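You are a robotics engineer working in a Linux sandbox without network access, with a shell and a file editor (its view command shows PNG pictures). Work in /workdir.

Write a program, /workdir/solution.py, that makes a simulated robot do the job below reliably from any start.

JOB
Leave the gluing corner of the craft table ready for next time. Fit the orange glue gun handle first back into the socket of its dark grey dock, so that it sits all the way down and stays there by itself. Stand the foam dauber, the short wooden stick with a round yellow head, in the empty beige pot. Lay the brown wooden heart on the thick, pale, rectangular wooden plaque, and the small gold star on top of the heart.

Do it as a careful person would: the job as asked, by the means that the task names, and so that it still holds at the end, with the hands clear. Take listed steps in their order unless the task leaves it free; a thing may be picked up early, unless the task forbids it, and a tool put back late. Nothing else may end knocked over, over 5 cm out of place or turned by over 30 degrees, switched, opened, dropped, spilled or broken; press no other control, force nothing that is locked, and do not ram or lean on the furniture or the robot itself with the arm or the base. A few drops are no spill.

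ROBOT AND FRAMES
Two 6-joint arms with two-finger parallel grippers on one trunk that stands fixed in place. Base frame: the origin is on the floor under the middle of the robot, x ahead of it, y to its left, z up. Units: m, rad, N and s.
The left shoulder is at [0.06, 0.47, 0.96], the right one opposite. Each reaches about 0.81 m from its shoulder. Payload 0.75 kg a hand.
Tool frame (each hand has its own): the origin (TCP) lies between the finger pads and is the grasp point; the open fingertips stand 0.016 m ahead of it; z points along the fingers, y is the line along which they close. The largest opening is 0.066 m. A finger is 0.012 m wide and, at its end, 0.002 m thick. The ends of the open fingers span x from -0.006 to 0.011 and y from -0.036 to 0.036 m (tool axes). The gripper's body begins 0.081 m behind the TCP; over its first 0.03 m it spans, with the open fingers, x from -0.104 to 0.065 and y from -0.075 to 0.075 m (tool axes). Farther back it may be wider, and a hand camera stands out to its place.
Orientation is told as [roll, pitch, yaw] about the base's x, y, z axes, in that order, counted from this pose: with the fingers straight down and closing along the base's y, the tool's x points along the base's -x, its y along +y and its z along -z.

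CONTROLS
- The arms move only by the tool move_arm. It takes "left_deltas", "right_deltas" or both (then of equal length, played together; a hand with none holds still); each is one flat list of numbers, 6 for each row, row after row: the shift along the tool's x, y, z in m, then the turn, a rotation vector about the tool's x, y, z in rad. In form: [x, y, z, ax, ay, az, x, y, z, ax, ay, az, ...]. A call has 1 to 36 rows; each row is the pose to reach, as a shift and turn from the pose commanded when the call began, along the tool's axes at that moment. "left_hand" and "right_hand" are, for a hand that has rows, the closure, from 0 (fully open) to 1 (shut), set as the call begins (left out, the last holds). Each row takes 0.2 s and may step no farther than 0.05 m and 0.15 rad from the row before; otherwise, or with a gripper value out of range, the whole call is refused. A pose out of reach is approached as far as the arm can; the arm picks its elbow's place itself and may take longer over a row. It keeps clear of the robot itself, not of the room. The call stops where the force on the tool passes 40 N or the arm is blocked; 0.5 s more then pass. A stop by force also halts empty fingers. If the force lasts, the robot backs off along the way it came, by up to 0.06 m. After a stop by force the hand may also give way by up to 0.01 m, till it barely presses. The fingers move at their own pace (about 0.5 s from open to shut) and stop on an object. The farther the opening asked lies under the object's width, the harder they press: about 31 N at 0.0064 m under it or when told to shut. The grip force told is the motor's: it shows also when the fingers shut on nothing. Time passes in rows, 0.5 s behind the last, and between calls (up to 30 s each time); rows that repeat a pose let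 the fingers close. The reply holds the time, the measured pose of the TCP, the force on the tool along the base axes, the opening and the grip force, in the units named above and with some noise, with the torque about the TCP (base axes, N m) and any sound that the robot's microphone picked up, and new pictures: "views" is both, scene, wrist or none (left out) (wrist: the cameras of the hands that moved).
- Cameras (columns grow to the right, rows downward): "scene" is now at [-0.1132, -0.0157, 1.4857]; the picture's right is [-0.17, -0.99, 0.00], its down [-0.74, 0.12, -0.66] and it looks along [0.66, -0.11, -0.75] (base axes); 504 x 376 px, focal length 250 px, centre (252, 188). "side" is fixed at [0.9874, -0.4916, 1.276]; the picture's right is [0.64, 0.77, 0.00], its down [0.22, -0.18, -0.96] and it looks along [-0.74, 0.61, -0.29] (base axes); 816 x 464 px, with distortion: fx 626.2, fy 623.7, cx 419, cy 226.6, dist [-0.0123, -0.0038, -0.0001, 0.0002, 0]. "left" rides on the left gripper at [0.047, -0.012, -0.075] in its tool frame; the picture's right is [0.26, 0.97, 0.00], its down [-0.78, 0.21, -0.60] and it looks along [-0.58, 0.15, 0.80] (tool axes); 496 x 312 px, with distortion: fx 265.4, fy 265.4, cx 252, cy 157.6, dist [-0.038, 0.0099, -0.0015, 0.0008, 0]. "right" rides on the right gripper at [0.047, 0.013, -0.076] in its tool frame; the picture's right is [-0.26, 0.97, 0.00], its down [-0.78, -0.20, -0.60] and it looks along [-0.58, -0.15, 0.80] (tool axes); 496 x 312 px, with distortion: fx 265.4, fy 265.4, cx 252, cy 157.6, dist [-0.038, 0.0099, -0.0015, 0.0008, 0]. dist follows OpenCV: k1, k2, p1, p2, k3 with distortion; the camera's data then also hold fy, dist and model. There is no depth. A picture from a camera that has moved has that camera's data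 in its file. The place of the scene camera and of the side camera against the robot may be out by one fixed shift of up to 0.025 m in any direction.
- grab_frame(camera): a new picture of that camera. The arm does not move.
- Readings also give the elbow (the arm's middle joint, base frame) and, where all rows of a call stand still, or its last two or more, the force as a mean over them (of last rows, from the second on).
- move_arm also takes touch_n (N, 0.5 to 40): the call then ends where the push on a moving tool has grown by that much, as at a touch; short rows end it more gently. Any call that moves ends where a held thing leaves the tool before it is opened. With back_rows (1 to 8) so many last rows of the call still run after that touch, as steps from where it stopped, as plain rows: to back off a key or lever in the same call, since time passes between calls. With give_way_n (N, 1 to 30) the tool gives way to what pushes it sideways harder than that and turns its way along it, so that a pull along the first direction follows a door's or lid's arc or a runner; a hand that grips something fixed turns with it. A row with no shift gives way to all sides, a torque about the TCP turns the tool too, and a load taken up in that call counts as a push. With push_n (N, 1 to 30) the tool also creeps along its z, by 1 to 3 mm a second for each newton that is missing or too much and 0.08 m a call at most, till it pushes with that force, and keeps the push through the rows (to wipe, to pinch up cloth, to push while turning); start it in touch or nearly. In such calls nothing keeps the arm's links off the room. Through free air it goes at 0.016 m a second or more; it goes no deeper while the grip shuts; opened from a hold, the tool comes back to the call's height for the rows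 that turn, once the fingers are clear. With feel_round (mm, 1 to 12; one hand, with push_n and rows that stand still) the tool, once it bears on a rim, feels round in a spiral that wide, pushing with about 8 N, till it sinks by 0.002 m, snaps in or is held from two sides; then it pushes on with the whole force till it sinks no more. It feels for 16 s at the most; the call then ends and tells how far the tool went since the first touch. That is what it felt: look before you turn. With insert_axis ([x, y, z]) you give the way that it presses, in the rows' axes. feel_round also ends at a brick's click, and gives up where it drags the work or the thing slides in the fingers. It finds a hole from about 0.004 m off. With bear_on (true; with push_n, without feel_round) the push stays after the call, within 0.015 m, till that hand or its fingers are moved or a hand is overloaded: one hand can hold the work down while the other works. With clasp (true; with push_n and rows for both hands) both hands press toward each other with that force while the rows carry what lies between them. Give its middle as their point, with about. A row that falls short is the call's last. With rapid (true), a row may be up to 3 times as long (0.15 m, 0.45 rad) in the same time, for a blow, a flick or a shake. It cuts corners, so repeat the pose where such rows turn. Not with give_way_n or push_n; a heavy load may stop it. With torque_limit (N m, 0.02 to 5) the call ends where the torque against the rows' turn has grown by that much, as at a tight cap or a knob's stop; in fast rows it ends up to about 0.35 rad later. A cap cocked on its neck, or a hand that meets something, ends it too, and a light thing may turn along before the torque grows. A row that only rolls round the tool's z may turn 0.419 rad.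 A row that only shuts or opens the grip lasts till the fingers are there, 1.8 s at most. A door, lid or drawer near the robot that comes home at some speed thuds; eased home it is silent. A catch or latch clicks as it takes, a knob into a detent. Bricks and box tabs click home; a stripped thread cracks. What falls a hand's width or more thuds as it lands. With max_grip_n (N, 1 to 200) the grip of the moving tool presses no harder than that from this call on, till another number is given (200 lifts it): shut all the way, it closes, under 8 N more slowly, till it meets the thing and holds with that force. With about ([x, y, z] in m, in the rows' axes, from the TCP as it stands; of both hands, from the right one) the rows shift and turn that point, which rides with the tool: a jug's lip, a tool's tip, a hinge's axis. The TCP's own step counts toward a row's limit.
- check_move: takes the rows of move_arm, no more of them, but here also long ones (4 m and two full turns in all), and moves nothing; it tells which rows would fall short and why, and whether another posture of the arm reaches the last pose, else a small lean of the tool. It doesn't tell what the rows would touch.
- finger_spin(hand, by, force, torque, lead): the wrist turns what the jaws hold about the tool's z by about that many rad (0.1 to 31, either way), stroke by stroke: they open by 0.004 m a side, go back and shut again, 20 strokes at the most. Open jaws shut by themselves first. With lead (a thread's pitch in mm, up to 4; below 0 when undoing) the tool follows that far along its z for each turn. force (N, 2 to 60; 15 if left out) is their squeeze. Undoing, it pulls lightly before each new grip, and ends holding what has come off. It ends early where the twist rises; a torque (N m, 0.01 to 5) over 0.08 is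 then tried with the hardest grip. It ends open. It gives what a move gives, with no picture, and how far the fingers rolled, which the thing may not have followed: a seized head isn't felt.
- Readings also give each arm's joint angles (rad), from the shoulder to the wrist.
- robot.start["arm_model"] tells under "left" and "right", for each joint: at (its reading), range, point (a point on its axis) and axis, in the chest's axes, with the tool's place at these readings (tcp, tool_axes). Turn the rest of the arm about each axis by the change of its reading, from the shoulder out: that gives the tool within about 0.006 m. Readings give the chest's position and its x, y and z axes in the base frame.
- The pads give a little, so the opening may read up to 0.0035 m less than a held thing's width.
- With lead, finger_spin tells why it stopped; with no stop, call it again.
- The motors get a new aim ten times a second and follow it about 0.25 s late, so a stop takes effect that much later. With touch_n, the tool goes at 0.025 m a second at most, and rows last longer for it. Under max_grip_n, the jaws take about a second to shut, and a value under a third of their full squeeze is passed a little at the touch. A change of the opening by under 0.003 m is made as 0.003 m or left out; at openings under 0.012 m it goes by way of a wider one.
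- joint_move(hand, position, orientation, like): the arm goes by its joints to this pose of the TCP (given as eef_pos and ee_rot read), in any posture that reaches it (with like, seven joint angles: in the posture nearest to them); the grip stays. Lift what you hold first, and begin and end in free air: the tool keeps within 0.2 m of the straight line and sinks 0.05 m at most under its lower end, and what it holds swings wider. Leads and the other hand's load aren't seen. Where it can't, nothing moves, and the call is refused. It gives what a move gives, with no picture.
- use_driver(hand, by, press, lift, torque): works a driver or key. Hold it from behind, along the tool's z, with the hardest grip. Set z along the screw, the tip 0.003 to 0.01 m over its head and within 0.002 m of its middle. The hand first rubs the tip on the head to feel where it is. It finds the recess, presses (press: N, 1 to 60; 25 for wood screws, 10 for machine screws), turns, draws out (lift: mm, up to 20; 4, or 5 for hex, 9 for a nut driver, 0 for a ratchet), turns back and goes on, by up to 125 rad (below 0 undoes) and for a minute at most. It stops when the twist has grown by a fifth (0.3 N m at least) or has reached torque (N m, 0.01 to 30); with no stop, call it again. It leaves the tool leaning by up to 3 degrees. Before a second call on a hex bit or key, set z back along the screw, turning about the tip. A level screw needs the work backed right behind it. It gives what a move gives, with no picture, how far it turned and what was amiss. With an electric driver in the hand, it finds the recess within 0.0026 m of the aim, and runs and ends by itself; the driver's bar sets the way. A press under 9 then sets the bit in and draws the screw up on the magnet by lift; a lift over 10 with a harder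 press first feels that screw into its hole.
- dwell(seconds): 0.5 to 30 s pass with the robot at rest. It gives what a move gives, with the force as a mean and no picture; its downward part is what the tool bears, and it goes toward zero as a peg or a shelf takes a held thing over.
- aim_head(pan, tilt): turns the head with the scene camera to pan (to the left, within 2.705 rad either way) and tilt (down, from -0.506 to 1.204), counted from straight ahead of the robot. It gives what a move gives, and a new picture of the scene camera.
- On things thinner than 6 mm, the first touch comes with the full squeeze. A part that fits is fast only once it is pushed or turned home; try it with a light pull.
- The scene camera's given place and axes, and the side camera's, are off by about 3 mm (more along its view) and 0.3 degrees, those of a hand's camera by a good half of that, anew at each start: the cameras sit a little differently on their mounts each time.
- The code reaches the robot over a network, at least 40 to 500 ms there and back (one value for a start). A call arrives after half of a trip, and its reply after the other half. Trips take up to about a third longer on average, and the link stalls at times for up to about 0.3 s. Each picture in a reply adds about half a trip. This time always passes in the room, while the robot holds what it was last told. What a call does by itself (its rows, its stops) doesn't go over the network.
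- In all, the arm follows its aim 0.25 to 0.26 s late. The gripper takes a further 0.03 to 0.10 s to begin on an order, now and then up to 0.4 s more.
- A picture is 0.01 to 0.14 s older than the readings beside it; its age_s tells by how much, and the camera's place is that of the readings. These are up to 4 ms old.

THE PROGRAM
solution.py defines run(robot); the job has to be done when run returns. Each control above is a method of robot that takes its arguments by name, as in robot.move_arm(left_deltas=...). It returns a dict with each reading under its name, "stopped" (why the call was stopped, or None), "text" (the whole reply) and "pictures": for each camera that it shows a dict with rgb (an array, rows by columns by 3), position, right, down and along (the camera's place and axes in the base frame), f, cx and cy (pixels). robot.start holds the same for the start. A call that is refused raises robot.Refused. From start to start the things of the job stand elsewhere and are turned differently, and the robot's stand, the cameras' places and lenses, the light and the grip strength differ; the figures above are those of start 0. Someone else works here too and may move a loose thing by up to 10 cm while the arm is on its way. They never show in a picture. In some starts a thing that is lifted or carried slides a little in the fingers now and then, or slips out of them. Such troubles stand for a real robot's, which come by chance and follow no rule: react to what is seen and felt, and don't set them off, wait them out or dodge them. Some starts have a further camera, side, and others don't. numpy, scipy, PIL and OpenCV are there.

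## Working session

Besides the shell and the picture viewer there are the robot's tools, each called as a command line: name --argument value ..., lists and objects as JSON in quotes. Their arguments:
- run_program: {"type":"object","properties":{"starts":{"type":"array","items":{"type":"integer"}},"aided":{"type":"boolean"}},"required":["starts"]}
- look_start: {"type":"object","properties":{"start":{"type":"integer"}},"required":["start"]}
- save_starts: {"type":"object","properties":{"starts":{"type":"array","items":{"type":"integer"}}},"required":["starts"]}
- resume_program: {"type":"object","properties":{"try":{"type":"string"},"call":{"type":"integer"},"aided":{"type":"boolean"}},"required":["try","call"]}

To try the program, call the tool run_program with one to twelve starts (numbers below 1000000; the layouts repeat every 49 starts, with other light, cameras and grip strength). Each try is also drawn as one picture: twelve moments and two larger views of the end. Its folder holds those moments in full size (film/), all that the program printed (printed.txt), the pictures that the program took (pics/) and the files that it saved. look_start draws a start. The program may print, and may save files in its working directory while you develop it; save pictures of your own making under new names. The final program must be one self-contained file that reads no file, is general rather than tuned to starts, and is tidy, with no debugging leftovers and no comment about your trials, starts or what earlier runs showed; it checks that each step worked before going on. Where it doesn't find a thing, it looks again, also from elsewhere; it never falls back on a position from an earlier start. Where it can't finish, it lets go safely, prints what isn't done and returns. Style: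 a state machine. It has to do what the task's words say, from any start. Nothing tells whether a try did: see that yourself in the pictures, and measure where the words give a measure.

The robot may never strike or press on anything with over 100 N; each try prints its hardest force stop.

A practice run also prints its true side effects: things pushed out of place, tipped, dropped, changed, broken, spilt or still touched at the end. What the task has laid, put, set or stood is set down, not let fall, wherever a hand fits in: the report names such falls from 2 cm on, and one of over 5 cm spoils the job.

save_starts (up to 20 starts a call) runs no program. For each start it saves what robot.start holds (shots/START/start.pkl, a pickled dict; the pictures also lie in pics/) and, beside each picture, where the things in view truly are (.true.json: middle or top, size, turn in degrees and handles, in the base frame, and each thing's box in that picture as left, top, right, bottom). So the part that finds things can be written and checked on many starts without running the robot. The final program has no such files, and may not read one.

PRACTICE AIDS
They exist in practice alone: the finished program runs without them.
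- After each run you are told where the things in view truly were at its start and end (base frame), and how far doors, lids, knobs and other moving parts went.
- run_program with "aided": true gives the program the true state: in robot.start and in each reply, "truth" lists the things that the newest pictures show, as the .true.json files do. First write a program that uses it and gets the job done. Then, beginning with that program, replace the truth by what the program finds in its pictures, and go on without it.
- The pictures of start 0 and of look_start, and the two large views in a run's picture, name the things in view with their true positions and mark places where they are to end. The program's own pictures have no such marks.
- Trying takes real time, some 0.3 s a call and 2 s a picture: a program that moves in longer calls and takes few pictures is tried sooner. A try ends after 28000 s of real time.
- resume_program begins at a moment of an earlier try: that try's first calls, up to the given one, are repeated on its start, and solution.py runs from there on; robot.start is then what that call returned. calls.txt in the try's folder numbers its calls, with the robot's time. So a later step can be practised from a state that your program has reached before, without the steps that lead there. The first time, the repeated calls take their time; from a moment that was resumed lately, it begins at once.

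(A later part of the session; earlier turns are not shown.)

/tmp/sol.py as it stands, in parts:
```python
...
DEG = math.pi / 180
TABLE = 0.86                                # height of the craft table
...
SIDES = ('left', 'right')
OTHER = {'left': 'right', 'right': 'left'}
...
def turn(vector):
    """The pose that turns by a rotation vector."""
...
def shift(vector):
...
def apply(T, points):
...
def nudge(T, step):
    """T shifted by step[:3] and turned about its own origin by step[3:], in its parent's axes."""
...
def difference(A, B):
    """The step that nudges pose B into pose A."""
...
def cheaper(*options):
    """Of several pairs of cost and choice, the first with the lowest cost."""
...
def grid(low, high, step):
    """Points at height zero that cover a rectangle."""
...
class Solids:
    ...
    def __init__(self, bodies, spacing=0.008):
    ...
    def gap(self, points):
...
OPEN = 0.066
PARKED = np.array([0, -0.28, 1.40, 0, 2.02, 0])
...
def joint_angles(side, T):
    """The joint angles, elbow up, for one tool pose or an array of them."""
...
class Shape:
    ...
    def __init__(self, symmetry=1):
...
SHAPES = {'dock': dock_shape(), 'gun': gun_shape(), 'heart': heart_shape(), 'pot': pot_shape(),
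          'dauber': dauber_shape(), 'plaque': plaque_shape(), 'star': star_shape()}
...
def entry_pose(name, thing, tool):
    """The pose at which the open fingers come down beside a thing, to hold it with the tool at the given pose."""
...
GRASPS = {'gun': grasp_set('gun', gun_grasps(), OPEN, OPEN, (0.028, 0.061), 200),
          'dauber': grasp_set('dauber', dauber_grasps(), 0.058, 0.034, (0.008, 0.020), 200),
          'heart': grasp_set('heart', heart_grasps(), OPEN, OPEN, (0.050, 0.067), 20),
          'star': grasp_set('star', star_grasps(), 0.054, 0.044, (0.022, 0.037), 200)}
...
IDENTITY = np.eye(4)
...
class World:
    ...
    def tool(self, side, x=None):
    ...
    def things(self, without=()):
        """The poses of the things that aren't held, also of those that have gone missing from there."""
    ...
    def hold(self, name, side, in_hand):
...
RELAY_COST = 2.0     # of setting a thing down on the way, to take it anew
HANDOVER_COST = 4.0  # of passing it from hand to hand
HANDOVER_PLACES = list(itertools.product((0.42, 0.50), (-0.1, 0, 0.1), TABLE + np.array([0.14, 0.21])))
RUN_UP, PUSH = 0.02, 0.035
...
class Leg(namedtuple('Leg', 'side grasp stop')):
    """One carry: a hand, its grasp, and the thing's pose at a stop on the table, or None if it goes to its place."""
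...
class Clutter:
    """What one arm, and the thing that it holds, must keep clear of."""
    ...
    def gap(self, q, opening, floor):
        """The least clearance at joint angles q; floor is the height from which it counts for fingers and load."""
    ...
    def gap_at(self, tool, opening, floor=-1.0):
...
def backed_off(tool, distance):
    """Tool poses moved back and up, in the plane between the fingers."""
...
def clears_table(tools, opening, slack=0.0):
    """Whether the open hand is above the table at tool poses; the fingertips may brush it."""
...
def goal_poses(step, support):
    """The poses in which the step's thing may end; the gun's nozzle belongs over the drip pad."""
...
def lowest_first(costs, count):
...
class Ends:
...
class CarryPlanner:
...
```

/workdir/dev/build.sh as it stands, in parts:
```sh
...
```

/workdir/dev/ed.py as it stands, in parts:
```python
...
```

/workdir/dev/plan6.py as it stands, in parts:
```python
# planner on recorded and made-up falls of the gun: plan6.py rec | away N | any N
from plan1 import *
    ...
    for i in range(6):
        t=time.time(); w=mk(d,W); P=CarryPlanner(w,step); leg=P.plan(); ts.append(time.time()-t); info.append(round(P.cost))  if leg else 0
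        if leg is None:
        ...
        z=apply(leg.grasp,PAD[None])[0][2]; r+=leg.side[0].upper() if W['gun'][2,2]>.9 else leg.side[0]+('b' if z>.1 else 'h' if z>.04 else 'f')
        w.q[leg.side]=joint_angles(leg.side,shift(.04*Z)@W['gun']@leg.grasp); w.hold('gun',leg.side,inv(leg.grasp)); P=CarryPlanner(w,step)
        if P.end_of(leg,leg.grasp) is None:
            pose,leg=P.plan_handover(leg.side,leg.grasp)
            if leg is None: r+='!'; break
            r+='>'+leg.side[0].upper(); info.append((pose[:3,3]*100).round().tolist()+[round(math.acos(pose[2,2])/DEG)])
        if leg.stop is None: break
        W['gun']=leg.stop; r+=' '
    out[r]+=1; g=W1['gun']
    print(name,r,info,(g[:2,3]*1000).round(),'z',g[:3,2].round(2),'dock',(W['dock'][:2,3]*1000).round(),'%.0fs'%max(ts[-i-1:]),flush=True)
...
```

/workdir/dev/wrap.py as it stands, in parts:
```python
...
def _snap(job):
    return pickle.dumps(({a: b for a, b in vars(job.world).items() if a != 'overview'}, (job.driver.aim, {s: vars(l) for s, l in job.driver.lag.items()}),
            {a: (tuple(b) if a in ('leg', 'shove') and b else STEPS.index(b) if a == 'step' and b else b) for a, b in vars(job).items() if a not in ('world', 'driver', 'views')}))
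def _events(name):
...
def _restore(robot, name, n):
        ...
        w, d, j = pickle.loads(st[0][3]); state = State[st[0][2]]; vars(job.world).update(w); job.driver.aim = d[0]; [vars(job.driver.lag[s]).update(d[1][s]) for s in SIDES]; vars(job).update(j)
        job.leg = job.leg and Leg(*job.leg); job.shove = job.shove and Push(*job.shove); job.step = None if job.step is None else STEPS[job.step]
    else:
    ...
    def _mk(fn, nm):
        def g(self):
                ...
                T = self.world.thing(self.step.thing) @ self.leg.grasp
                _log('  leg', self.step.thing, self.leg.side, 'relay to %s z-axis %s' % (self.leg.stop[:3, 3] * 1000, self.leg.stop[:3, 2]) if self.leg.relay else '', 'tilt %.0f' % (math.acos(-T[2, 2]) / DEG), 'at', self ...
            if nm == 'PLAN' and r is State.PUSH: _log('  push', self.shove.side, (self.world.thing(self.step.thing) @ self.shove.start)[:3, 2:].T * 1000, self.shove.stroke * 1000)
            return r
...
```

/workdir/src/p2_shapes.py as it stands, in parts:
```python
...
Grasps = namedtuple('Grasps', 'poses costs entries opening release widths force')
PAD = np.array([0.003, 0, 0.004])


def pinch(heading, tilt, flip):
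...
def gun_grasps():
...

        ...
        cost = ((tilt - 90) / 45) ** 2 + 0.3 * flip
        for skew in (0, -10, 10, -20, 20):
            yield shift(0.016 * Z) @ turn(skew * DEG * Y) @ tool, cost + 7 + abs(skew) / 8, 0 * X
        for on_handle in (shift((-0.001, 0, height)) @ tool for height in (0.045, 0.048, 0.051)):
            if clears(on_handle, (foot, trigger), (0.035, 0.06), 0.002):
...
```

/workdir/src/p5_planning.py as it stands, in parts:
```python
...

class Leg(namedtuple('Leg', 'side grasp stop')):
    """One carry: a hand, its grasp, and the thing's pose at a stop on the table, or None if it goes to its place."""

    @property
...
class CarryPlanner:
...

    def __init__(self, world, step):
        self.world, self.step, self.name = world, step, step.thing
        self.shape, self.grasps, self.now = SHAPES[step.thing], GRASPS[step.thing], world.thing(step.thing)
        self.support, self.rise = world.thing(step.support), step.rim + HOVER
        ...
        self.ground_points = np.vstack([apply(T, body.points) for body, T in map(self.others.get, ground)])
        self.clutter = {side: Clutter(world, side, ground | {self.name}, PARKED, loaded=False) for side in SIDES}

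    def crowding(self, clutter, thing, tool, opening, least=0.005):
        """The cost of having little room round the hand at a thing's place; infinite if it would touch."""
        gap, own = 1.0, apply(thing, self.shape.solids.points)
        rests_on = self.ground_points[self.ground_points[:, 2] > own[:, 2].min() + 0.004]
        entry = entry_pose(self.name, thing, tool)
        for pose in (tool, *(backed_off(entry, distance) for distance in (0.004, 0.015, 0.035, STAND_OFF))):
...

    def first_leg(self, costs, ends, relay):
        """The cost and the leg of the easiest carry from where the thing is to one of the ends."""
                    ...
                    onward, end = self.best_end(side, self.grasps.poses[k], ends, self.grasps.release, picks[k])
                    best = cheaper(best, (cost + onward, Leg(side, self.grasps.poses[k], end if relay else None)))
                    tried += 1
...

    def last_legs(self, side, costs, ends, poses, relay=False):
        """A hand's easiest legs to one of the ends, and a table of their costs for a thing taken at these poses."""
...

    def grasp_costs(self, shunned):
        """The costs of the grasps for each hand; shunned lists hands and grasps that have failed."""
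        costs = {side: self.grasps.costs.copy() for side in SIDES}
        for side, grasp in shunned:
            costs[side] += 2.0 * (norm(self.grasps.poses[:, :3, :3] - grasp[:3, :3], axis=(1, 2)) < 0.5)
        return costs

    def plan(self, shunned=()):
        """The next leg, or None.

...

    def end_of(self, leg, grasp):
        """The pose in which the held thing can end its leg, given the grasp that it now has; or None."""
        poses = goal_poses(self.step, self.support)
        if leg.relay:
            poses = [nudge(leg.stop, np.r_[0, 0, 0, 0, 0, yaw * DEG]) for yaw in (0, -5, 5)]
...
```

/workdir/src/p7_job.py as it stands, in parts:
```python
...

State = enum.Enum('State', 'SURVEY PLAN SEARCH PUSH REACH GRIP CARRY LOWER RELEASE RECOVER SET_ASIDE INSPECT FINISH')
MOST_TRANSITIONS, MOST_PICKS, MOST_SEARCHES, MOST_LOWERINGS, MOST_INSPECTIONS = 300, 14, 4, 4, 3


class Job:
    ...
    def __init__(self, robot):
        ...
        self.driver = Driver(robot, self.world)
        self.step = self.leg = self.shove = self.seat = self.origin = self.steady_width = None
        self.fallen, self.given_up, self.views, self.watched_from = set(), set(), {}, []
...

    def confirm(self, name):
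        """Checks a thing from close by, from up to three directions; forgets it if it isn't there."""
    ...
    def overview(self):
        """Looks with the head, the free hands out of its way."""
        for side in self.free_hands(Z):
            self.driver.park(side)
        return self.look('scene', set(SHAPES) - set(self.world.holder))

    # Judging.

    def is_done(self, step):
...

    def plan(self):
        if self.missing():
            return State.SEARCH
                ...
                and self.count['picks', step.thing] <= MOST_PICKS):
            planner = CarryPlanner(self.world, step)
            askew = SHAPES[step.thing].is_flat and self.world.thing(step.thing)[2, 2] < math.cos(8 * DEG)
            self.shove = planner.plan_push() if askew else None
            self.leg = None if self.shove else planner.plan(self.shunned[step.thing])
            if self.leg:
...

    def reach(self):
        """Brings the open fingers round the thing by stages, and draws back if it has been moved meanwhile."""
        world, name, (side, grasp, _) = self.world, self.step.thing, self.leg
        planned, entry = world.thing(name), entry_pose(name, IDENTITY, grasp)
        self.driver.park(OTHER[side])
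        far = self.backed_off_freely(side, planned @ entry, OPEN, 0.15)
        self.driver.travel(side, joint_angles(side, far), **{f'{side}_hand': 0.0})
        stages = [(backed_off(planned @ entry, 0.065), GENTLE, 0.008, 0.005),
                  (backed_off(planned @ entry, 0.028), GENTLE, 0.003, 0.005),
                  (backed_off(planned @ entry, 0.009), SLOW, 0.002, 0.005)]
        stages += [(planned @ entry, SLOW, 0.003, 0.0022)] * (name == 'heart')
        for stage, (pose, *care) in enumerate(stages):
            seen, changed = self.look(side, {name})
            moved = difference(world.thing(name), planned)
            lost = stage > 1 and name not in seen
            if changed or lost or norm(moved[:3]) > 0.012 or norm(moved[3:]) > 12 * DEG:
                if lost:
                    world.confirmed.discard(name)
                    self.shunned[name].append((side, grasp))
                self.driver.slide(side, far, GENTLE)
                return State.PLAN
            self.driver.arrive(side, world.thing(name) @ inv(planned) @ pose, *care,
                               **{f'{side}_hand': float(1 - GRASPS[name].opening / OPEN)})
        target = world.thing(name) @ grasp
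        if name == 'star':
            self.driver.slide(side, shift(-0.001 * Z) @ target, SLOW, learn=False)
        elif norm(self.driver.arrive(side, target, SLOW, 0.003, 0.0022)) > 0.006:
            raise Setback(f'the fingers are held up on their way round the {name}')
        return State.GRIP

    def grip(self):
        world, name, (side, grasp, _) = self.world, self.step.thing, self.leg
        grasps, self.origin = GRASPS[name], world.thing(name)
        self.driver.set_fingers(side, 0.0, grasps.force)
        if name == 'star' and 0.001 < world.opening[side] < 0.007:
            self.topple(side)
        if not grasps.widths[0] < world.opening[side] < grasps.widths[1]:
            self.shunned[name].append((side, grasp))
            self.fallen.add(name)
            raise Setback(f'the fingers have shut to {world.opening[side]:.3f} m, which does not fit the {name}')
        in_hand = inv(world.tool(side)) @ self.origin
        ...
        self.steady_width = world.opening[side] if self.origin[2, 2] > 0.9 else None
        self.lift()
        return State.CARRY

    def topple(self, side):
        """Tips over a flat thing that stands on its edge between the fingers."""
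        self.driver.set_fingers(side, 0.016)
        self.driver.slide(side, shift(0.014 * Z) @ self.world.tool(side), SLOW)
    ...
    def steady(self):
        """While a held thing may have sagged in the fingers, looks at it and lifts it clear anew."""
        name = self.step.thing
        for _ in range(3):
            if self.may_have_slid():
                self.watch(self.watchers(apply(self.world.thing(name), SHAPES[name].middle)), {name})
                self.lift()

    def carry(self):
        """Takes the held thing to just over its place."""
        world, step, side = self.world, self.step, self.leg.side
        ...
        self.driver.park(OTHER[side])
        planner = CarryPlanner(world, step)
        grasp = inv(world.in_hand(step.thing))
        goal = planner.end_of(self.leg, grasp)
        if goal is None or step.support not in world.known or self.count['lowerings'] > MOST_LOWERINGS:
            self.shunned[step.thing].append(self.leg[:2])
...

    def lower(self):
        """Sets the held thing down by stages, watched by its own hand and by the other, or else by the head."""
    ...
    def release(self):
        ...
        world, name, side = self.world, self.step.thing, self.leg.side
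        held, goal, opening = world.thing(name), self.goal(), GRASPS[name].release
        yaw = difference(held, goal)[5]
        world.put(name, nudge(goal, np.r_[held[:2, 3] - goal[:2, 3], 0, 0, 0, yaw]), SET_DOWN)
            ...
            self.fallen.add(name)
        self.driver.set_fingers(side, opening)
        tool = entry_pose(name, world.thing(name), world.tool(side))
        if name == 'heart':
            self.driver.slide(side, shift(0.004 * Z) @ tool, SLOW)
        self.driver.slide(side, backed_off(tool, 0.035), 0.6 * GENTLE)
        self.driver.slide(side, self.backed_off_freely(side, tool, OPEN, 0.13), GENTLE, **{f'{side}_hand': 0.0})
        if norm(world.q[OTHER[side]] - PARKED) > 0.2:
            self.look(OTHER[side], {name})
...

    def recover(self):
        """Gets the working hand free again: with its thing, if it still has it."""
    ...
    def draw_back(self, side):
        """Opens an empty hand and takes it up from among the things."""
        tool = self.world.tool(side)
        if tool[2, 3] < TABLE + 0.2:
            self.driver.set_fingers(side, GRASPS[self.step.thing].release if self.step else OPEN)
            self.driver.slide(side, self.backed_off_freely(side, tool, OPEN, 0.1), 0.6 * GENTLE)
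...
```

```bash
cd /workdir/dev; export PYTHONPATH=.:$PYTHONPATH; cat > /tmp/e2.py <<'EOF'
from ed import *
ed(2,'''PAD = np.array([0.003, 0, 0.004])
''','''PAD = np.array([0.003, 0, 0.004])
LOOSE = 1000   # added to the cost of a grasp that is good only for dragging
''',
'''        for skew in (0, -10, 10, -20, 20):
            yield shift(0.016 * Z) @ turn(skew * DEG * Y) @ tool, cost + 7 + abs(skew) / 8, 0 * X
''','''        for skew in range(-40, 41, 10):
            yield shift(0.015 * Z) @ turn(skew * DEG * Y) @ tool, cost + 7 + abs(skew) / 8 + LOOSE * bool(skew), 0 * X
''')
ed(5,'''class Leg(namedtuple('Leg', 'side grasp stop')):
    """One carry: a hand, its grasp, and the thing's pose at a stop on the table, or None if it goes to its place."""
''','''class Leg(namedtuple('Leg', 'side grasp stop dragged', defaults=[False])):
    """One move of a thing: a hand, its grasp, and the thing's pose at a stop on the table, if it is to make one."""
''',
'''    def grasp_costs(self, shunned):
        """The costs of the grasps for each hand; shunned lists hands and grasps that have failed."""
        costs = {side: self.grasps.costs.copy() for side in SIDES}
        for side, grasp in shunned:
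            costs[side] += 2.0 * (norm(self.grasps.poses[:, :3, :3] - grasp[:3, :3], axis=(1, 2)) < 0.5)
        return costs

    def plan(self, shunned=()):
''','''    def plan(self):
''',
'''    def __init__(self, world, step):
        self.world, self.step, self.name = world, step, step.thing
''','''    def __init__(self, world, step, shunned=()):
        """Shunned lists hands and grasps that have failed."""
        self.world, self.step, self.name = world, step, step.thing
''',
'''PARKED, loaded=False) for side in SIDES}

    def crowding''','''PARKED, loaded=False) for side in SIDES}
        self.goals = Ends(goal_poses(step, self.support))
        self.costs = {side: np.where(self.grasps.costs < LOOSE, self.grasps.costs, np.inf) for side in SIDES}
        for side, grasp in shunned:
            self.costs[side] += 2.0 * (norm(self.grasps.poses[:, :3, :3] - grasp[:3, :3], axis=(1, 2)) < 0.5)

    def crowding''',
'''    def first_leg(self, costs, ends, relay):''','''    def first_leg(self, costs, ends):''',
'''Leg(side, self.grasps.poses[k], end if relay else None)))''','''self.leg_to(ends, end, side, self.grasps.poses[k])))''',
'''    def first_leg(self''','''    def leg_to(self, ends, end, side, grasp):
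        return Leg(side, grasp, None if ends is self.goals else end)

    def first_leg(self''')
cut(5,'    def last_legs(self','    def end_of(self','''    def later_legs(self, side, costs, ends, poses):
        """A hand's easiest legs to one of the ends, and a table of their costs for a thing taken at these poses."""
        tried = ((k, *self.best_end(side, self.grasps.poses[k], ends, self.grasps.release))
                 for k, in lowest_first(self.estimates(side, costs, ends), 150))
        legs, rows = [], []
        for k, cost, end in itertools.islice((option for option in tried if option[1] < np.inf), 40):
            grasp = self.grasps.poses[k]
            legs.append(self.leg_to(ends, end, side, grasp))
            rows.append(costs[k] + cost + self.effort(side, poses @ grasp, end @ grasp))
        return legs, np.reshape(rows, (len(legs), len(poses)))

    def checked_stops(self, poses, legs, table):
        """Stops as ends, given a table of what each of the legs costs from each of them."""
        def check(s):
            stop, opening = poses[s], self.grasps.opening
            return min(table[k, s] + self.crowding(self.clutter[legs[k].side], stop, stop @ legs[k].grasp, opening)
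                       for k, in lowest_first(table[:, s], 4))

        return Ends(poses, table.min(0, initial=np.inf), check)

    def stops_before(self, ends, rest):
        """The stops in which the thing rests this way, with the costs of a leg from each to one of the ends."""
        stops = self.free_stops(rest)
        usable = clears_table(shift(TABLE * Z) @ rest @ self.grasps.poses, self.grasps.opening)
        legs, tables = zip(*(self.later_legs(side, np.where(usable, self.costs[side], np.inf), ends, stops.poses)
                             for side in SIDES))
        return self.checked_stops(stops.poses, sum(legs, []), np.vstack(tables) + stops.onward + RELAY_COST)

    def mid_air(self):
        """Poses clear above the things in which the thing can change hands; low and upright ones cost least."""
        turns = np.array([turn(yaw * DEG * Z) @ turn(tilt * DEG * Y) @ turn(spin * DEG * Z)
                          for yaw in range(0, 360, 30) for tilt in (25, 55, 85) for spin in range(0, 360, 30)])
        poses = np.concatenate([shift(place) @ turns @ shift(-self.shape.middle) for place in HANDOVER_PLACES])
        points = self.shape.solids.points[::8] @ poses[:, :3, :3].transpose(0, 2, 1) + poses[:, None, :3, 3]
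        others = cKDTree(np.vstack([apply(T, body.points) for body, T in self.others.values()]))
        heights = points[..., 2].min(1) - TABLE
        free = (others.query(points, distance_upper_bound=0.05)[0].min(1) > 0.035) & (heights > 0.05)
        return Ends(poses[free], (HANDOVER_COST + 10 * heights + 1 - poses[:, 2, 2])[free])

    def takers(self, side, stops):
        """The mid-air poses, the legs with which this hand can take over, and a table of their costs from each."""
        air = self.mid_air()
        legs, table = self.later_legs(side, self.costs[side], self.goals, air.poses)
        if not legs:
            legs, table = self.later_legs(side, self.costs[side], stops, air.poses)
        return air.poses, legs, table + air.onward

    def best_handover(self, side, grasp, start, takers):
        """The cost of passing on a thing held in this grasp, its pose for that, and the other hand's leg."""
        poses, legs, table = takers
        totals, best = table + self.effort(side, poses @ grasp, start), (np.inf, None, None)
        for k, in lowest_first(totals.min(1, initial=np.inf), 20):
            for s, in lowest_first(totals[k], 3):
                cost, tools = totals[k, s], {side: poses[s] @ grasp, legs[k].side: poses[s] @ legs[k].grasp}
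                for hand in SIDES:
                    if cost < best[0]:
                        other_at = joint_angles(OTHER[hand], tools[OTHER[hand]])
                        clutter = Clutter(self.world, hand, {self.name}, other_at, loaded=False)
                        cost += self.crowding(clutter, poses[s], tools[hand], OPEN)
                best = cheaper(best, (cost, poses[s], legs[k]))
        return best

    def leg_to_hand(self, stops):
        """The cost and the leg of the easiest pick after which the other hand can take over."""
        picks, best = self.now @ self.grasps.poses, (np.inf, None)
        for side in SIDES:
            pick, takers = self.costs[side] + self.effort(side, picks), self.takers(OTHER[side], stops)
            tried = ((k, pick[k] + self.crowding(self.clutter[side], self.now, picks[k], self.grasps.opening))
                     for k, in lowest_first(pick, 200))
            for k, cost in itertools.islice((option for option in tried if option[1] < best[0] - HANDOVER_COST), 30):
                cost += self.best_handover(side, self.grasps.poses[k], picks[k], takers)[0]
                best = cheaper(best, (cost, Leg(side, self.grasps.poses[k], None)))
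        return best

    def drag(self):
        """A leg that draws the thing over the table to where it can be picked up firmly, or None."""
        least = min(self.room_at(self.now) - 0.002, 0.004)
        steps = [np.r_[way[:2], 0, 0, 0, yaw * DEG] for way in grid((-0.06, -0.06), (0.02, 0.06), 0.02)
                 for yaw in range(-45, 46, 15) if norm(way) > 0.01 or yaw]
        steps = [step for step in steps if all(self.room_at(nudge(self.now, step * k / 4)) > least for k in (4, 2, 3, 1))]
        poses = np.reshape([nudge(self.now, step) for step in steps], (-1, 4, 4))
        legs = [Leg(side, grasp, None) for side in SIDES for grasp in self.grasps.poses]
        table = np.hstack([self.costs[side] + self.effort(side, poses[:, None] @ self.grasps.poses) for side in SIDES])
        ends = self.checked_stops(poses, legs, table.T + [norm(step * (30, 30, 0, 0, 0, 2)) for step in steps])
        leg = self.first_leg(dict.fromkeys(SIDES, self.grasps.costs % LOOSE), ends)[1]
        return leg and leg._replace(dragged=True)

    def plan(self):
        """The next leg, or None.

        The last stop is an upright one. Before that, a thing that lies may be laid down anew on the same side,
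        and the gun may change hands or be dragged.
        """
        best = self.first_leg(self.costs, self.goals)
        if best[0] > 6:
            stops = self.stops_before(self.goals, IDENTITY)
            best = cheaper(best, self.first_leg(self.costs, stops))
            if best[0] > 20 and self.name == 'gun':
                best = cheaper(best, self.leg_to_hand(stops))
            if best[0] > 25:
                rest = max(self.shape.rests, key=lambda pose: pose[2, :3] @ self.now[2, :3])
                best = cheaper(best, self.first_leg(self.costs, self.stops_before(stops, rest)))
        self.cost = best[0]
        return best[1] or (self.drag() if self.name == 'gun' else None)

    def handover(self, side, grasp):
        """The pose in which the held thing can change hands, and the other hand's leg; or two Nones."""
        takers = self.takers(OTHER[side], self.stops_before(self.goals, IDENTITY))
        return self.best_handover(side, grasp, self.world.tool(side), takers)[1:]

''')
ed(5,'''        poses = goal_poses(self.step, self.support)
        if leg.relay:''','''        poses = self.goals.poses
        if leg.relay:''')
ed('plan6.py','P.plan_handover','P.handover',"info.append(round(P.cost))  if leg else 0","info.append(round(min(P.cost,99)))",
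"        w.q[leg.side]=","        if leg.dragged: r+='~ '; info.append((difference(leg.stop,W['gun'])[[0,1,5]]*(100,100,57.3)).round().tolist()); W['gun']=leg.stop; continue\n        w.q[leg.side]=",
"        if leg.stop is None: break\n","        if leg.stop is None: break\n        if leg.stop[2,2]<.9: r+='_'\n")
EOF
python /tmp/e2.py; (timeout 560 python plan6.py away 40 > /tmp/away.txt 2>&1 &) ; sleep 3; timeout 550 python plan6.py mid 40 > /tmp/mid.txt 2>&1; sleep 5; cat /tmp/away.txt /tmp/mid.txt | cut -c1-170
```

```text
18 lf>R L [22, [37.0, -2.0, 105.0, 85], 1] [597.  80.] z [ 0.7  -0.71  0.03] dock [620. 200.] 4s
20 rf>L [17, [42.0, 5.0, 98.0, 85]] [518. -99.] z [ 0.99 -0.15  0.03] dock [620.  50.] 4s
29 x [99] [582.  -7.] z [ 0.88 -0.47  0.03] dock [620. 150.] 13s
6 rf~ rb L [99, [-6.0, 2.0, -15.0], 11, 1] [548. -47.] z [ 0.96 -0.29  0.03] dock [620. 100.] 15s
23 rf~ rb>L [99, [-4.0, 0.0, -15.0], 15, [36.0, -5.0, 94.0, 55]] [545. -26.] z [ 0.98 -0.17  0.03] dock [620. 100.] 12s
20 rf>L [17, [42.0, 5.0, 98.0, 85]] [ 564. -126.] z [ 0.99 -0.12  0.03] dock [620.  50.] 4s
36 rf>L R [21, [36.0, 5.0, 94.0, 55], 5] [ 459. -280.] z [0.99 0.14 0.03] dock [ 651. -156.] 6s
0 rf>L [17, [34.0, -5.0, 98.0, 85]] [ 557. -118.] z [ 1.   -0.03  0.03] dock [620.  50.] 4s
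22 rf~ rb>L [99, [-6.0, -4.0, -15.0], 16, [36.0, -5.0, 94.0, 55]] [586. -24.] z [ 0.98 -0.2   0.03] dock [670. 100.] 14s
38 rf~ rb>L [99, [-4.0, -2.0, -30.0], 16, [36.0, -15.0, 94.0, 55]] [597. -42.] z [ 0.99 -0.12  0.03] dock [670. 100.] 12s
33 rf~ rf>L [99, [-2.0, -6.0, 30.0], 14, [34.0, 5.0, 98.0, 85]] [549. -15.] z [ 0.99 -0.14  0.03] dock [620. 150.] 16s
36 rb R [14, 5] [ 462. -219.] z [ 0.88 -0.48  0.03] dock [ 651. -156.] 2s
5 rf>L [21, [38.0, 1.0, 106.0, 85]] [542. -54.] z [ 0.99 -0.1   0.03] dock [620. 100.] 3s
33 lf~ rb L [99, [-2.0, 0.0, -45.0], 10, 2] [542.   1.] z [ 0.98 -0.18  0.03] dock [620. 150.] 15s
23 rb>L [16, [36.0, -5.0, 94.0, 55]] [508. -38.] z [ 0.94 -0.34  0.03] dock [620. 100.] 3s
18 lf>R L [21, [37.0, -2.0, 105.0, 85], 1] [532.  42.] z [1.   0.02 0.03] dock [620. 200.] 4s
21 rf~ rb L [99, [-4.0, -2.0, -30.0], 11, 1] [538. -30.] z [ 0.98 -0.17  0.03] dock [620. 100.] 15s
18 rb L [11, 2] [479. 110.] z [ 0.57 -0.82  0.03] dock [620. 200.] 2s
3 rb R [12, 5] [ 501. -181.] z [-0.45 -0.89  0.03] dock [ 651. -156.] 2s
28 rb L [13, 2] [ 467. -108.] z [ 0.98 -0.21  0.03] dock [620.  50.] 3s
35 rf>L [19, [34.0, 5.0, 98.0, 85]] [395.  -3.] z [0.81 0.59 0.03] dock [670.  50.] 5s
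31 rf>L [17, [49.0, 6.0, 98.0, 25]] [ 454. -107.] z [0.46 0.88 0.03] dock [620. 100.] 4s
24 lb L [15, 2] [434. -56.] z [-0.16  0.99  0.03] dock [620. 100.] 3s
9 rb L [19, 5] [473. -77.] z [ 0.98 -0.18  0.03] dock [620. 100.] 3s
9 rb L [15, 2] [395. -44.] z [ 0.93 -0.38  0.03] dock [620. 100.] 4s
15 lb L [17, 2] [ 473. -130.] z [0.82 0.57 0.03] dock [620. 100.] 2s
6 rb L [11, 1] [436. -18.] z [ 0.94 -0.34  0.03] dock [620. 100.] 2s
6 rf>L [16, [34.0, -5.0, 98.0, 85]] [497. -94.] z [0.87 0.49 0.03] dock [620. 100.] 3s
24 rf>L [16, [34.0, 5.0, 98.0, 85]] [ 463. -114.] z [0.97 0.22 0.03] dock [620. 100.] 4s
18 lb L [17, 2] [435.  17.] z [0.99 0.1  0.03] dock [620. 200.] 3s
33 lb L [17, 2] [457. -64.] z [0.94 0.34 0.03] dock [620. 150.] 2s
4 lb L [18, 2] [479. -50.] z [0.86 0.52 0.03] dock [620. 150.] 3s
33 rf>L [18, [34.0, 5.0, 98.0, 85]] [482. -45.] z [1.   0.06 0.03] dock [620. 150.] 6s
12 rb [13] [ 459. -299.] z [0.72 0.7  0.03] dock [ 651. -156.] 3s
1 rb L [12, 3] [467. -36.] z [ 0.42 -0.91  0.03] dock [620. 100.] 3s
3 rh>L R [21, [34.0, -5.0, 98.0, 85], 5] [ 439. -276.] z [0.93 0.36 0.03] dock [ 651. -156.] 11s
18 lf>R L [18, [37.0, -2.0, 105.0, 85], 1] [438.  84.] z [ 0.97 -0.25  0.03] dock [620. 200.] 6s
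17 rf>L [15, [34.0, 5.0, 98.0, 85]] [501. -48.] z [0.95 0.3  0.03] dock [620. 150.] 5s
20 rf>L [16, [44.0, 6.0, 94.0, 55]] [ 434. -117.] z [0.98 0.17 0.03] dock [620.  50.] 6s
11 rb L [9, 1] [460. -57.] z [-0.88  0.46  0.03] dock [620. 100.] 4s
12 rb [11] [ 469. -285.] z [0.1  0.99 0.03] dock [ 651. -156.] 3s
9 rf~ rf>L [99, [0.0, 4.0, -15.0], 15, [34.0, 5.0, 98.0, 85]] [ 462. -118.] z [0.91 0.42 0.03] dock [620. 100.] 12s
12 rb [10] [ 469. -298.] z [0.21 0.98 0.03] dock [ 651. -156.] 5s
4 rb L [10, 2] [401.  14.] z [ 0.83 -0.56  0.03] dock [620. 150.] 2s
20 rf~ rb [99, [2.0, -6.0, 0.0], 10] [422. -52.] z [-0.05  1.    0.03] dock [620.  50.] 14s
12 rb R [14, 5] [ 444. -247.] z [ 0.98 -0.21  0.03] dock [ 651. -156.] 3s
1 rb L [11, 1] [402. -61.] z [ 1.   -0.07  0.03] dock [620. 100.] 2s
4 rb L [12, 2] [421.  20.] z [ 0.76 -0.65  0.03] dock [620. 150.] 2s
20 rb>L [15, [36.0, -15.0, 94.0, 55]] [ 444. -148.] z [0.99 0.11 0.03] dock [620.  50.] 6s
39 rb L [13, 3] [433.  14.] z [ 0.83 -0.55  0.03] dock [620. 100.] 3s
21 lb L [11, 2] [ 445. -136.] z [0.48 0.88 0.03] dock [620. 100.] 3s
10 rb L [13, 1] [471. -19.] z [ 0.91 -0.42  0.03] dock [620. 100.] 2s
18 lf>R L [20, [37.0, -2.0, 105.0, 85], 1] [474.  27.] z [0.99 0.12 0.03] dock [620. 200.] 4s
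28 rb L [12, 2] [419. -94.] z [ 0.99 -0.16  0.03] dock [620.  50.] 2s
7 rf>L [15, [39.0, -17.0, 94.0, 55]] [ 486. -108.] z [0.28 0.96 0.03] dock [620. 100.] 4s
39 rf>L [17, [34.0, 5.0, 98.0, 85]] [ 456. -132.] z [0.97 0.23 0.03] dock [620. 100.] 4s
11 lb L [10, 1] [451.  59.] z [-0.5  -0.87  0.03] dock [620. 100.] 3s
{'rb L': 13, 'rb R': 2, 'rf>L': 9, 'lb L': 7, 'rb': 3, 'rh>L R': 1, 'lf>R L': 2, 'rf~ rf>L': 1, 'rf~ rb': 1, 'rb>L': 1} time [ 2.4  5.7 13.6]
```

```bash
cd /workdir/dev; export PYTHONPATH=.:$PYTHONPATH; cat > /tmp/e3.py <<'EOF'
from ed import *
ed(7,'''State = enum.Enum('State', 'SURVEY PLAN SEARCH PUSH REACH GRIP CARRY LOWER RELEASE RECOVER SET_ASIDE INSPECT FINISH')
MOST_TRANSITIONS, MOST_PICKS, MOST_SEARCHES, MOST_LOWERINGS, MOST_INSPECTIONS = 300, 14, 4, 4, 3
''','''State = enum.Enum('State', 'SURVEY PLAN SEARCH PUSH REACH GRIP DRAG CARRY HAND_OVER LOWER RELEASE '
                           'RECOVER SET_ASIDE INSPECT FINISH')
MOST_TRANSITIONS, MOST_PICKS, MOST_SEARCHES, MOST_LOWERINGS, MOST_HANDOVERS, MOST_INSPECTIONS = 300, 14, 4, 4, 4, 3
''',
'''self.step = self.leg = self.shove =''','''self.step = self.leg = self.next_leg = self.shove =''',
'''            planner = CarryPlanner(self.world, step)
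            askew''','''            planner = CarryPlanner(self.world, step, self.shunned[step.thing])
            askew''',
'''planner.plan(self.shunned[step.thing])''','''planner.plan()''')
cut(7,'    def reach(self):','    def topple(self','''    def reach(self):
        self.driver.park(OTHER[self.leg.side])
        return State.GRIP if self.close_in(self.leg) else State.PLAN

    def close_in(self, leg):
        """Brings the open fingers round the thing by stages; draws back and says no if it has been moved meanwhile."""
        world, name, side, grasp = self.world, self.step.thing, leg.side, leg.grasp
        planned, entry = world.thing(name), entry_pose(name, IDENTITY, grasp)
        far = self.backed_off_freely(side, planned @ entry, OPEN, 0.15)
        self.driver.travel(side, joint_angles(side, far), **{f'{side}_hand': 0.0})
        stages = [(backed_off(planned @ entry, 0.065), GENTLE, 0.008, 0.005),
                  (backed_off(planned @ entry, 0.028), GENTLE, 0.003, 0.005),
                  (backed_off(planned @ entry, 0.009), SLOW, 0.002, 0.005)]
        stages += [(planned @ entry, SLOW, 0.003, 0.0022)] * (name == 'heart')
        for stage, (pose, *care) in enumerate(stages):
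            seen, changed = self.look(side, {name})
            moved = difference(world.thing(name), planned)
            lost = stage > 1 and name not in seen
            if changed or lost or norm(moved[:3]) > 0.012 or norm(moved[3:]) > 12 * DEG:
                if lost:
                    world.confirmed.discard(name)
                    self.shunned[name].append((side, grasp))
                self.driver.slide(side, far, GENTLE)
                return False
            self.driver.arrive(side, world.thing(name) @ inv(planned) @ pose, *care,
                               **{f'{side}_hand': float(1 - GRASPS[name].opening / OPEN)})
        target = world.thing(name) @ grasp
        if name == 'star':
            self.driver.slide(side, shift(-0.001 * Z) @ target, SLOW, learn=False)
        elif norm(self.driver.arrive(side, target, SLOW, 0.003, 0.0022)) > 0.006:
            raise Setback(f'the fingers are held up on their way round the {name}')
        return True

    def grip(self):
        self.origin = self.world.thing(self.step.thing)
        self.take(self.leg)
        self.count['handovers'] = 0
        if self.leg.dragged:
            return State.DRAG
        if self.origin[2, 2] > 0.9:
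            self.steady_width = self.world.opening[self.leg.side]
        self.lift()
        return State.CARRY

    def take(self, leg):
        """Shuts the fingers on the thing and checks the hold by their width."""
        world, name, side, grasps = self.world, self.step.thing, leg.side, GRASPS[self.step.thing]
        thing = world.thing(name)
        self.driver.set_fingers(side, 0.0, grasps.force)
        if name == 'star' and 0.001 < world.opening[side] < 0.007:
            self.topple(side)
        if not grasps.widths[0] < world.opening[side] < grasps.widths[1]:
            self.shunned[name].append((side, leg.grasp))
            self.fallen.add(name)
            raise Setback(f'the fingers have shut to {world.opening[side]:.3f} m, which does not fit the {name}')
        in_hand = inv(world.tool(side)) @ thing
        world.hold(name, side, shift(-(in_hand @ leg.grasp)[1, 3] * Y) @ in_hand)
        self.fallen.discard(name)
        self.leg, self.count['lowerings'], self.watched_from, self.steady_width = leg, 0, [], None

''')
ed(7,'''    def carry(self):
        """Takes the held thing to just over its place."""''','''    def drag(self):
        """Draws the held thing over the table to its stop, or as far as it comes."""
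        world, name = self.world, self.step.thing
        self.attempt(self.driver.slide, self.leg.side, self.leg.stop @ inv(world.in_hand(name)), SLOW)
        self.seat = world.thing(name)
        return State.RELEASE

    def carry(self):
        """Takes the held thing to just over its place, or else to where the other hand can take over."""''',
'''        planner = CarryPlanner(world, step)
        grasp = inv(world.in_hand(step.thing))
        goal = planner.end_of(self.leg, grasp)
''','''        planner = CarryPlanner(world, step, self.shunned[step.thing])
        grasp = inv(world.in_hand(step.thing))
        goal = planner.end_of(self.leg, grasp)
        if goal is None and step.thing == 'gun' and self.count['handovers'] < MOST_HANDOVERS:
            self.count['handovers'] += 1
            meeting, self.next_leg = planner.handover(side, grasp)
            if self.next_leg:
                self.driver.travel(side, joint_angles(side, meeting @ grasp))
                return State.HAND_OVER
''',
'''    def lower(self):''','''    def hand_over(self):
        """Passes the held thing to the other hand, unless it has turned in the fingers on its way."""
        name, giver = self.step.thing, self.leg.side
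        if self.watch_from_aside() and not self.may_have_slid() and self.close_in(self.next_leg):
            self.take(self.next_leg)
            self.let_go(giver)
        return State.CARRY

    def lower(self):''',
'''                self.watch(self.watchers(apply(self.world.thing(name), SHAPES[name].middle)), {name})
''','''                self.watch_from_aside()
''',
'''        name = self.step.thing
        for _ in range(3):
            if self.may_have_slid():''','''        for _ in range(3):
            if self.may_have_slid():''',
'''        name, giver = self.step.thing, self.leg.side
''','''        giver = self.leg.side
''',
'''    def confirm(self, name):''','''    def watch_from_aside(self):
        name = self.step.thing
        return self.watch(self.watchers(apply(self.world.thing(name), SHAPES[name].middle)), {name})

    def confirm(self, name):''',
'''        held, goal, opening = world.thing(name), self.goal(), GRASPS[name].release
''','''        held, goal = world.thing(name), self.goal()
''',
'''        self.driver.set_fingers(side, opening)
        tool = entry_pose(name, world.thing(name), world.tool(side))
        if name == 'heart':
            self.driver.slide(side, shift(0.004 * Z) @ tool, SLOW)
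        self.driver.slide(side, backed_off(tool, 0.035), 0.6 * GENTLE)
        self.driver.slide(side, self.backed_off_freely(side, tool, OPEN, 0.13), GENTLE, **{f'{side}_hand': 0.0})
        if norm''','''        self.let_go(side)
        if norm''',
'''    def recover(self):''','''    def let_go(self, side):
        """Opens the fingers and takes them off the thing the way they came."""
        world, name = self.world, self.step.thing
        self.driver.set_fingers(side, GRASPS[name].release)
        tool = entry_pose(name, world.thing(name), world.tool(side))
        if name == 'heart':
            self.driver.slide(side, shift(0.004 * Z) @ tool, SLOW)
        self.driver.slide(side, backed_off(tool, 0.035), 0.6 * GENTLE)
        self.driver.slide(side, self.backed_off_freely(side, tool, OPEN, 0.13), GENTLE, **{f'{side}_hand': 0.0})

    def recover(self):''',
'''            else:
                self.lift()
                return State.CARRY
        for side in SIDES:
            self.draw_back(side)
''','''        for side in self.free_hands(Z):
            self.draw_back(side)
        if world.holder:
            self.lift()
            return State.CARRY
''',
'''        """Opens an empty hand and takes it up from among the things."""
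        tool = self.world.tool(side)
        if tool[2, 3] < TABLE + 0.2:
''','''        """Opens an empty hand and takes it away from the things and from the other hand."""
        tool = self.world.tool(side)
        if Clutter(self.world, side).gap_at(tool, self.world.opening[side], 0.05) < 0.04:
''')
ed(5,"        self.cost = best[0]\n","")
ed('wrap.py',"('leg', 'shove')","('leg', 'next_leg', 'shove')","job.leg = job.leg and Leg(*job.leg);","job.leg = job.leg and Leg(*job.leg); job.next_leg = job.next_leg and Leg(*job.next_leg);",
"            if nm == 'PLAN' and r is State.PUSH","""            if r is State.HAND_OVER: _log('  hand over at', self.world.thing('gun')[:3, 2:].T * 1000, 'grasp', self.next_leg.grasp[:3, 1:].T * 1000, 'relay', self.next_leg.relay)
            if nm == 'PLAN' and r is State.PUSH""",
"self.step.thing, self.leg.side, 'relay to","self.step.thing, self.leg.side, 'DRAG' * self.leg.dragged, 'relay to")
ed('plan6.py',"; info.append(round(min(P.cost,99)))","")
EOF
python /tmp/e3.py; cat /tmp/away.txt | tail -22 | cut -c1-150; cat fake.py; ./build.sh; python fake.py 2 3
```

```text
18 lf>R L [22, [37.0, -2.0, 105.0, 85], 1] [597.  80.] z [ 0.7  -0.71  0.03] dock [620. 200.] 4s
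20 rf>L [17, [42.0, 5.0, 98.0, 85]] [518. -99.] z [ 0.99 -0.15  0.03] dock [620.  50.] 4s
29 x [99] [582.  -7.] z [ 0.88 -0.47  0.03] dock [620. 150.] 13s
6 rf~ rb L [99, [-6.0, 2.0, -15.0], 11, 1] [548. -47.] z [ 0.96 -0.29  0.03] dock [620. 100.] 15s
23 rf~ rb>L [99, [-4.0, 0.0, -15.0], 15, [36.0, -5.0, 94.0, 55]] [545. -26.] z [ 0.98 -0.17  0.03] dock [620. 100.] 12s
20 rf>L [17, [42.0, 5.0, 98.0, 85]] [ 564. -126.] z [ 0.99 -0.12  0.03] dock [620.  50.] 4s
36 rf>L R [21, [36.0, 5.0, 94.0, 55], 5] [ 459. -280.] z [0.99 0.14 0.03] dock [ 651. -156.] 6s
0 rf>L [17, [34.0, -5.0, 98.0, 85]] [ 557. -118.] z [ 1.   -0.03  0.03] dock [620.  50.] 4s
22 rf~ rb>L [99, [-6.0, -4.0, -15.0], 16, [36.0, -5.0, 94.0, 55]] [586. -24.] z [ 0.98 -0.2   0.03] dock [670. 100.] 14s
38 rf~ rb>L [99, [-4.0, -2.0, -30.0], 16, [36.0, -15.0, 94.0, 55]] [597. -42.] z [ 0.99 -0.12  0.03] dock [670. 100.] 12s
33 rf~ rf>L [99, [-2.0, -6.0, 30.0], 14, [34.0, 5.0, 98.0, 85]] [549. -15.] z [ 0.99 -0.14  0.03] dock [620. 150.] 16s
36 rb R [14, 5] [ 462. -219.] z [ 0.88 -0.48  0.03] dock [ 651. -156.] 2s
5 rf>L [21, [38.0, 1.0, 106.0, 85]] [542. -54.] z [ 0.99 -0.1   0.03] dock [620. 100.] 3s
33 lf~ rb L [99, [-2.0, 0.0, -45.0], 10, 2] [542.   1.] z [ 0.98 -0.18  0.03] dock [620. 150.] 15s
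23 rb>L [16, [36.0, -5.0, 94.0, 55]] [508. -38.] z [ 0.94 -0.34  0.03] dock [620. 100.] 3s
18 lf>R L [21, [37.0, -2.0, 105.0, 85], 1] [532.  42.] z [1.   0.02 0.03] dock [620. 200.] 4s
21 rf~ rb L [99, [-4.0, -2.0, -30.0], 11, 1] [538. -30.] z [ 0.98 -0.17  0.03] dock [620. 100.] 15s
17 rf>L [28, [46.0, 1.0, 99.0, 85]] [560. -37.] z [1.   0.02 0.03] dock [620. 150.] 14s
6 rf>L [18, [34.0, -5.0, 98.0, 85]] [571. -67.] z [0.98 0.17 0.03] dock [620. 100.] 3s
39 rb>L [17, [36.0, -15.0, 94.0, 55]] [508. -26.] z [ 0.93 -0.36  0.03] dock [620. 100.] 3s
12 rb R [14, 5] [ 483. -238.] z [ 0.9  -0.44  0.03] dock [ 651. -156.] 2s
# kinematic dry run with perfect sight
import sys,os; sys.path.insert(0,'/workdir/dev')
from lib import load,np,pickle,time
os.makedirs('/tmp/fake',exist_ok=True); os.chdir('/tmp/fake'); sys.path.insert(0,'/workdir')
import solution as S
from solution import *
class Robot:
    class Refused(Exception): pass
    def __init__(s,n):
        s.start,s.W=load(n); s.st={k:v for k,v in s.start.items() if k!='pictures'}; s.T={h:read_pose(s.st,h) for h in SIDES}; s.held={}; s.st['text']=''; s.rows=0
    def aim_head(s,**k): return dict(s.st)
    def grab_frame(s,camera):
        p=dict(s.start['pictures'][camera])
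        if camera!='scene':
            C=s.T[camera]@J.world.mount[camera]; p.update(position=C[:3,3],right=C[:3,0],down=C[:3,1],along=C[:3,2])
        return dict(s.st,pictures={camera:p})
    def move_arm(s,**k):
        for h in SIDES:
            if h+'_deltas' not in k: continue
            d=np.reshape(k[h+'_deltas'],(-1,6)); assert len(d)<=36; e=np.diff(np.vstack([np.zeros(6),d]),axis=0); s.rows+=len(d)
            assert norm(e[:,:3],axis=1).max()<.05 and norm(e[:,3:],axis=1).max()<.15,e
            s.st['time']+=.2*len(d)+.5
            s.T[h]=s.T[h]@nudge(IDENTITY,d[-1]); T=s.T[h]
            s.st[h+'_eef_pos']=T[:3,3]; s.st[h+'_ee_rot']=Rotation.from_matrix((T@FINGERS_DOWN)[:3,:3]).as_euler('xyz')
            if h in s.held: s.W[s.held[h][0]]=T@s.held[h][1]
            if h+'_hand' in k:
                w=OPEN*(1-k[h+'_hand']); s.held.pop(h,None)
                if w==0: n=J.step.thing; w=np.mean(GRASPS[n].widths); s.held[h]=(n,inv(T)@s.W[n])
                s.st[h+'_grip_width']=w
            if 'views' in k: return s.grab_frame('scene' if k['views']=='scene' else h)
        return dict(s.st)
def see(self,view,wanted,fallen=()):
    self.prepare(view); seen=set()
    for n in SHAPES:
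        if n not in self.known and view.camera=='scene': self.put(n,R.W[n],NEWLY_FOUND)
    for n in self.known:
        if self.outline(view,n)[2]>.15: seen.add(n)
    if view.camera=='scene': self.overview=view
    return seen
S._see=see; S.Lag.at=lambda s,h:0*h
def bare(s,name):
    G=grid(*WORK_AREA,.025)+TABLE*Z; L=apply(inv(s.thing('dock')),G)
    return list(G[(L[:,1]<.25)&(L[:,1]>-.1)&(L[:,0]<.29)&(L[:,0]>-.03)])
World.bare_spots=bare
World.evidence=lambda s,v,n: Evidence(s.outline(v,n)[2],.9,.9)
for n in map(int,sys.argv[1:]):
    R=Robot(n); J=Job(R); S._JOB[:]=[J]; S._N[0]=0; t=time.time(); S._log('=====',n); J.run(); print(n,'calls',S._N[0],'pics',sum(e[0]=='pic' for e in S._EV),'robot %.0fs cpu %.0fs'%(R.st['time'],time.time()-t)); S._EV.clear()
2496 solution.py
The gluing corner is ready.
2 calls 165 pics 63 robot 292s cpu 14s
The gluing corner is ready.
3 calls 138 pics 52 robot 244s cpu 10s
```

```bash
cd /workdir/dev; export PYTHONPATH=.:$PYTHONPATH; python - <<'EOF'
from ed import *
ed(7,'''        if Clutter(self.world, side).gap_at(tool, self.world.opening[side], 0.05) < 0.04:
''','''        if tool[2, 3] < TABLE + 0.2 or Clutter(self.world, side).gap_at(tool, self.world.opening[side]) < 0.03:
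''')
from plan1 import *
d,W=load(0); w=mk(d,W); print([Clutter(w,s).gap(PARKED,OPEN,-1) for s in SIDES])
from rep import *
for s in (70,72,73,74,77,80):
    print(s,[(e[2],e[1]) for e in events('026_start%d'%s) if e[0]=='state'][:16])
EOF
ls x_*; cat x_res*.py 2>/dev/null | head; ls ../runs | tail -3
```

```text
[np.float64(0.06975158101297263), np.float64(0.1083803242157945)]
70 [('SURVEY', 0), ('PLAN', 10), ('SEARCH', 10), ('PLAN', 14), ('REACH', 14), ('GRIP', 22), ('CARRY', 24), ('RECOVER', 28), ('PLAN', 30), ('SEARCH', 30), ('PLAN', 34), ('PLAN', 34), ('INSPECT', 34), ('FINISH', 36), ('SET_ASIDE', 36)]
72 [('SURVEY', 0), ('PLAN', 10), ('REACH', 10), ('GRIP', 18), ('CARRY', 20), ('RECOVER', 24), ('PLAN', 26), ('SEARCH', 26), ('PLAN', 30), ('PLAN', 30), ('INSPECT', 30), ('FINISH', 32), ('SET_ASIDE', 32)]
73 [('SURVEY', 0), ('PLAN', 10), ('REACH', 10), ('GRIP', 18), ('CARRY', 20), ('RECOVER', 24), ('PLAN', 26), ('SEARCH', 26), ('PLAN', 31), ('PLAN', 31), ('INSPECT', 31), ('FINISH', 33), ('SET_ASIDE', 33)]
74 [('SURVEY', 0), ('PLAN', 10), ('SEARCH', 10), ('PLAN', 12), ('REACH', 12), ('GRIP', 21), ('CARRY', 23), ('RECOVER', 24), ('PLAN', 26), ('SEARCH', 26), ('PLAN', 30), ('PLAN', 30), ('INSPECT', 30), ('FINISH', 32), ('SET_ASIDE', 32)]
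77 [('SURVEY', 0), ('PLAN', 10), ('SEARCH', 10), ('PLAN', 15), ('REACH', 15), ('GRIP', 23), ('RECOVER', 25), ('PLAN', 27), ('SEARCH', 27), ('PLAN', 31), ('REACH', 31), ('GRIP', 40), ('CARRY', 42), ('LOWER', 48), ('RELEASE', 60), ('PLAN', 65)]
80 [('SURVEY', 0), ('PLAN', 10), ('REACH', 10), ('GRIP', 18), ('CARRY', 20), ('RECOVER', 24), ('PLAN', 26), ('SEARCH', 26), ('PLAN', 31), ('REACH', 31), ('GRIP', 39), ('CARRY', 41), ('RECOVER', 54), ('CARRY', 55), ('RECOVER', 55), ('CARRY', 56)]
x_drop.py
x_drop2.py
x_flat.py
x_gun.py
x_heart.py
x_res.py
RESUME = ('013_start4', 177)
026_start78
026_start79
026_start80
```

```bash
cd /workdir; dev/build.sh dev/x_drop2.py
```

```text
2521 solution.py
```

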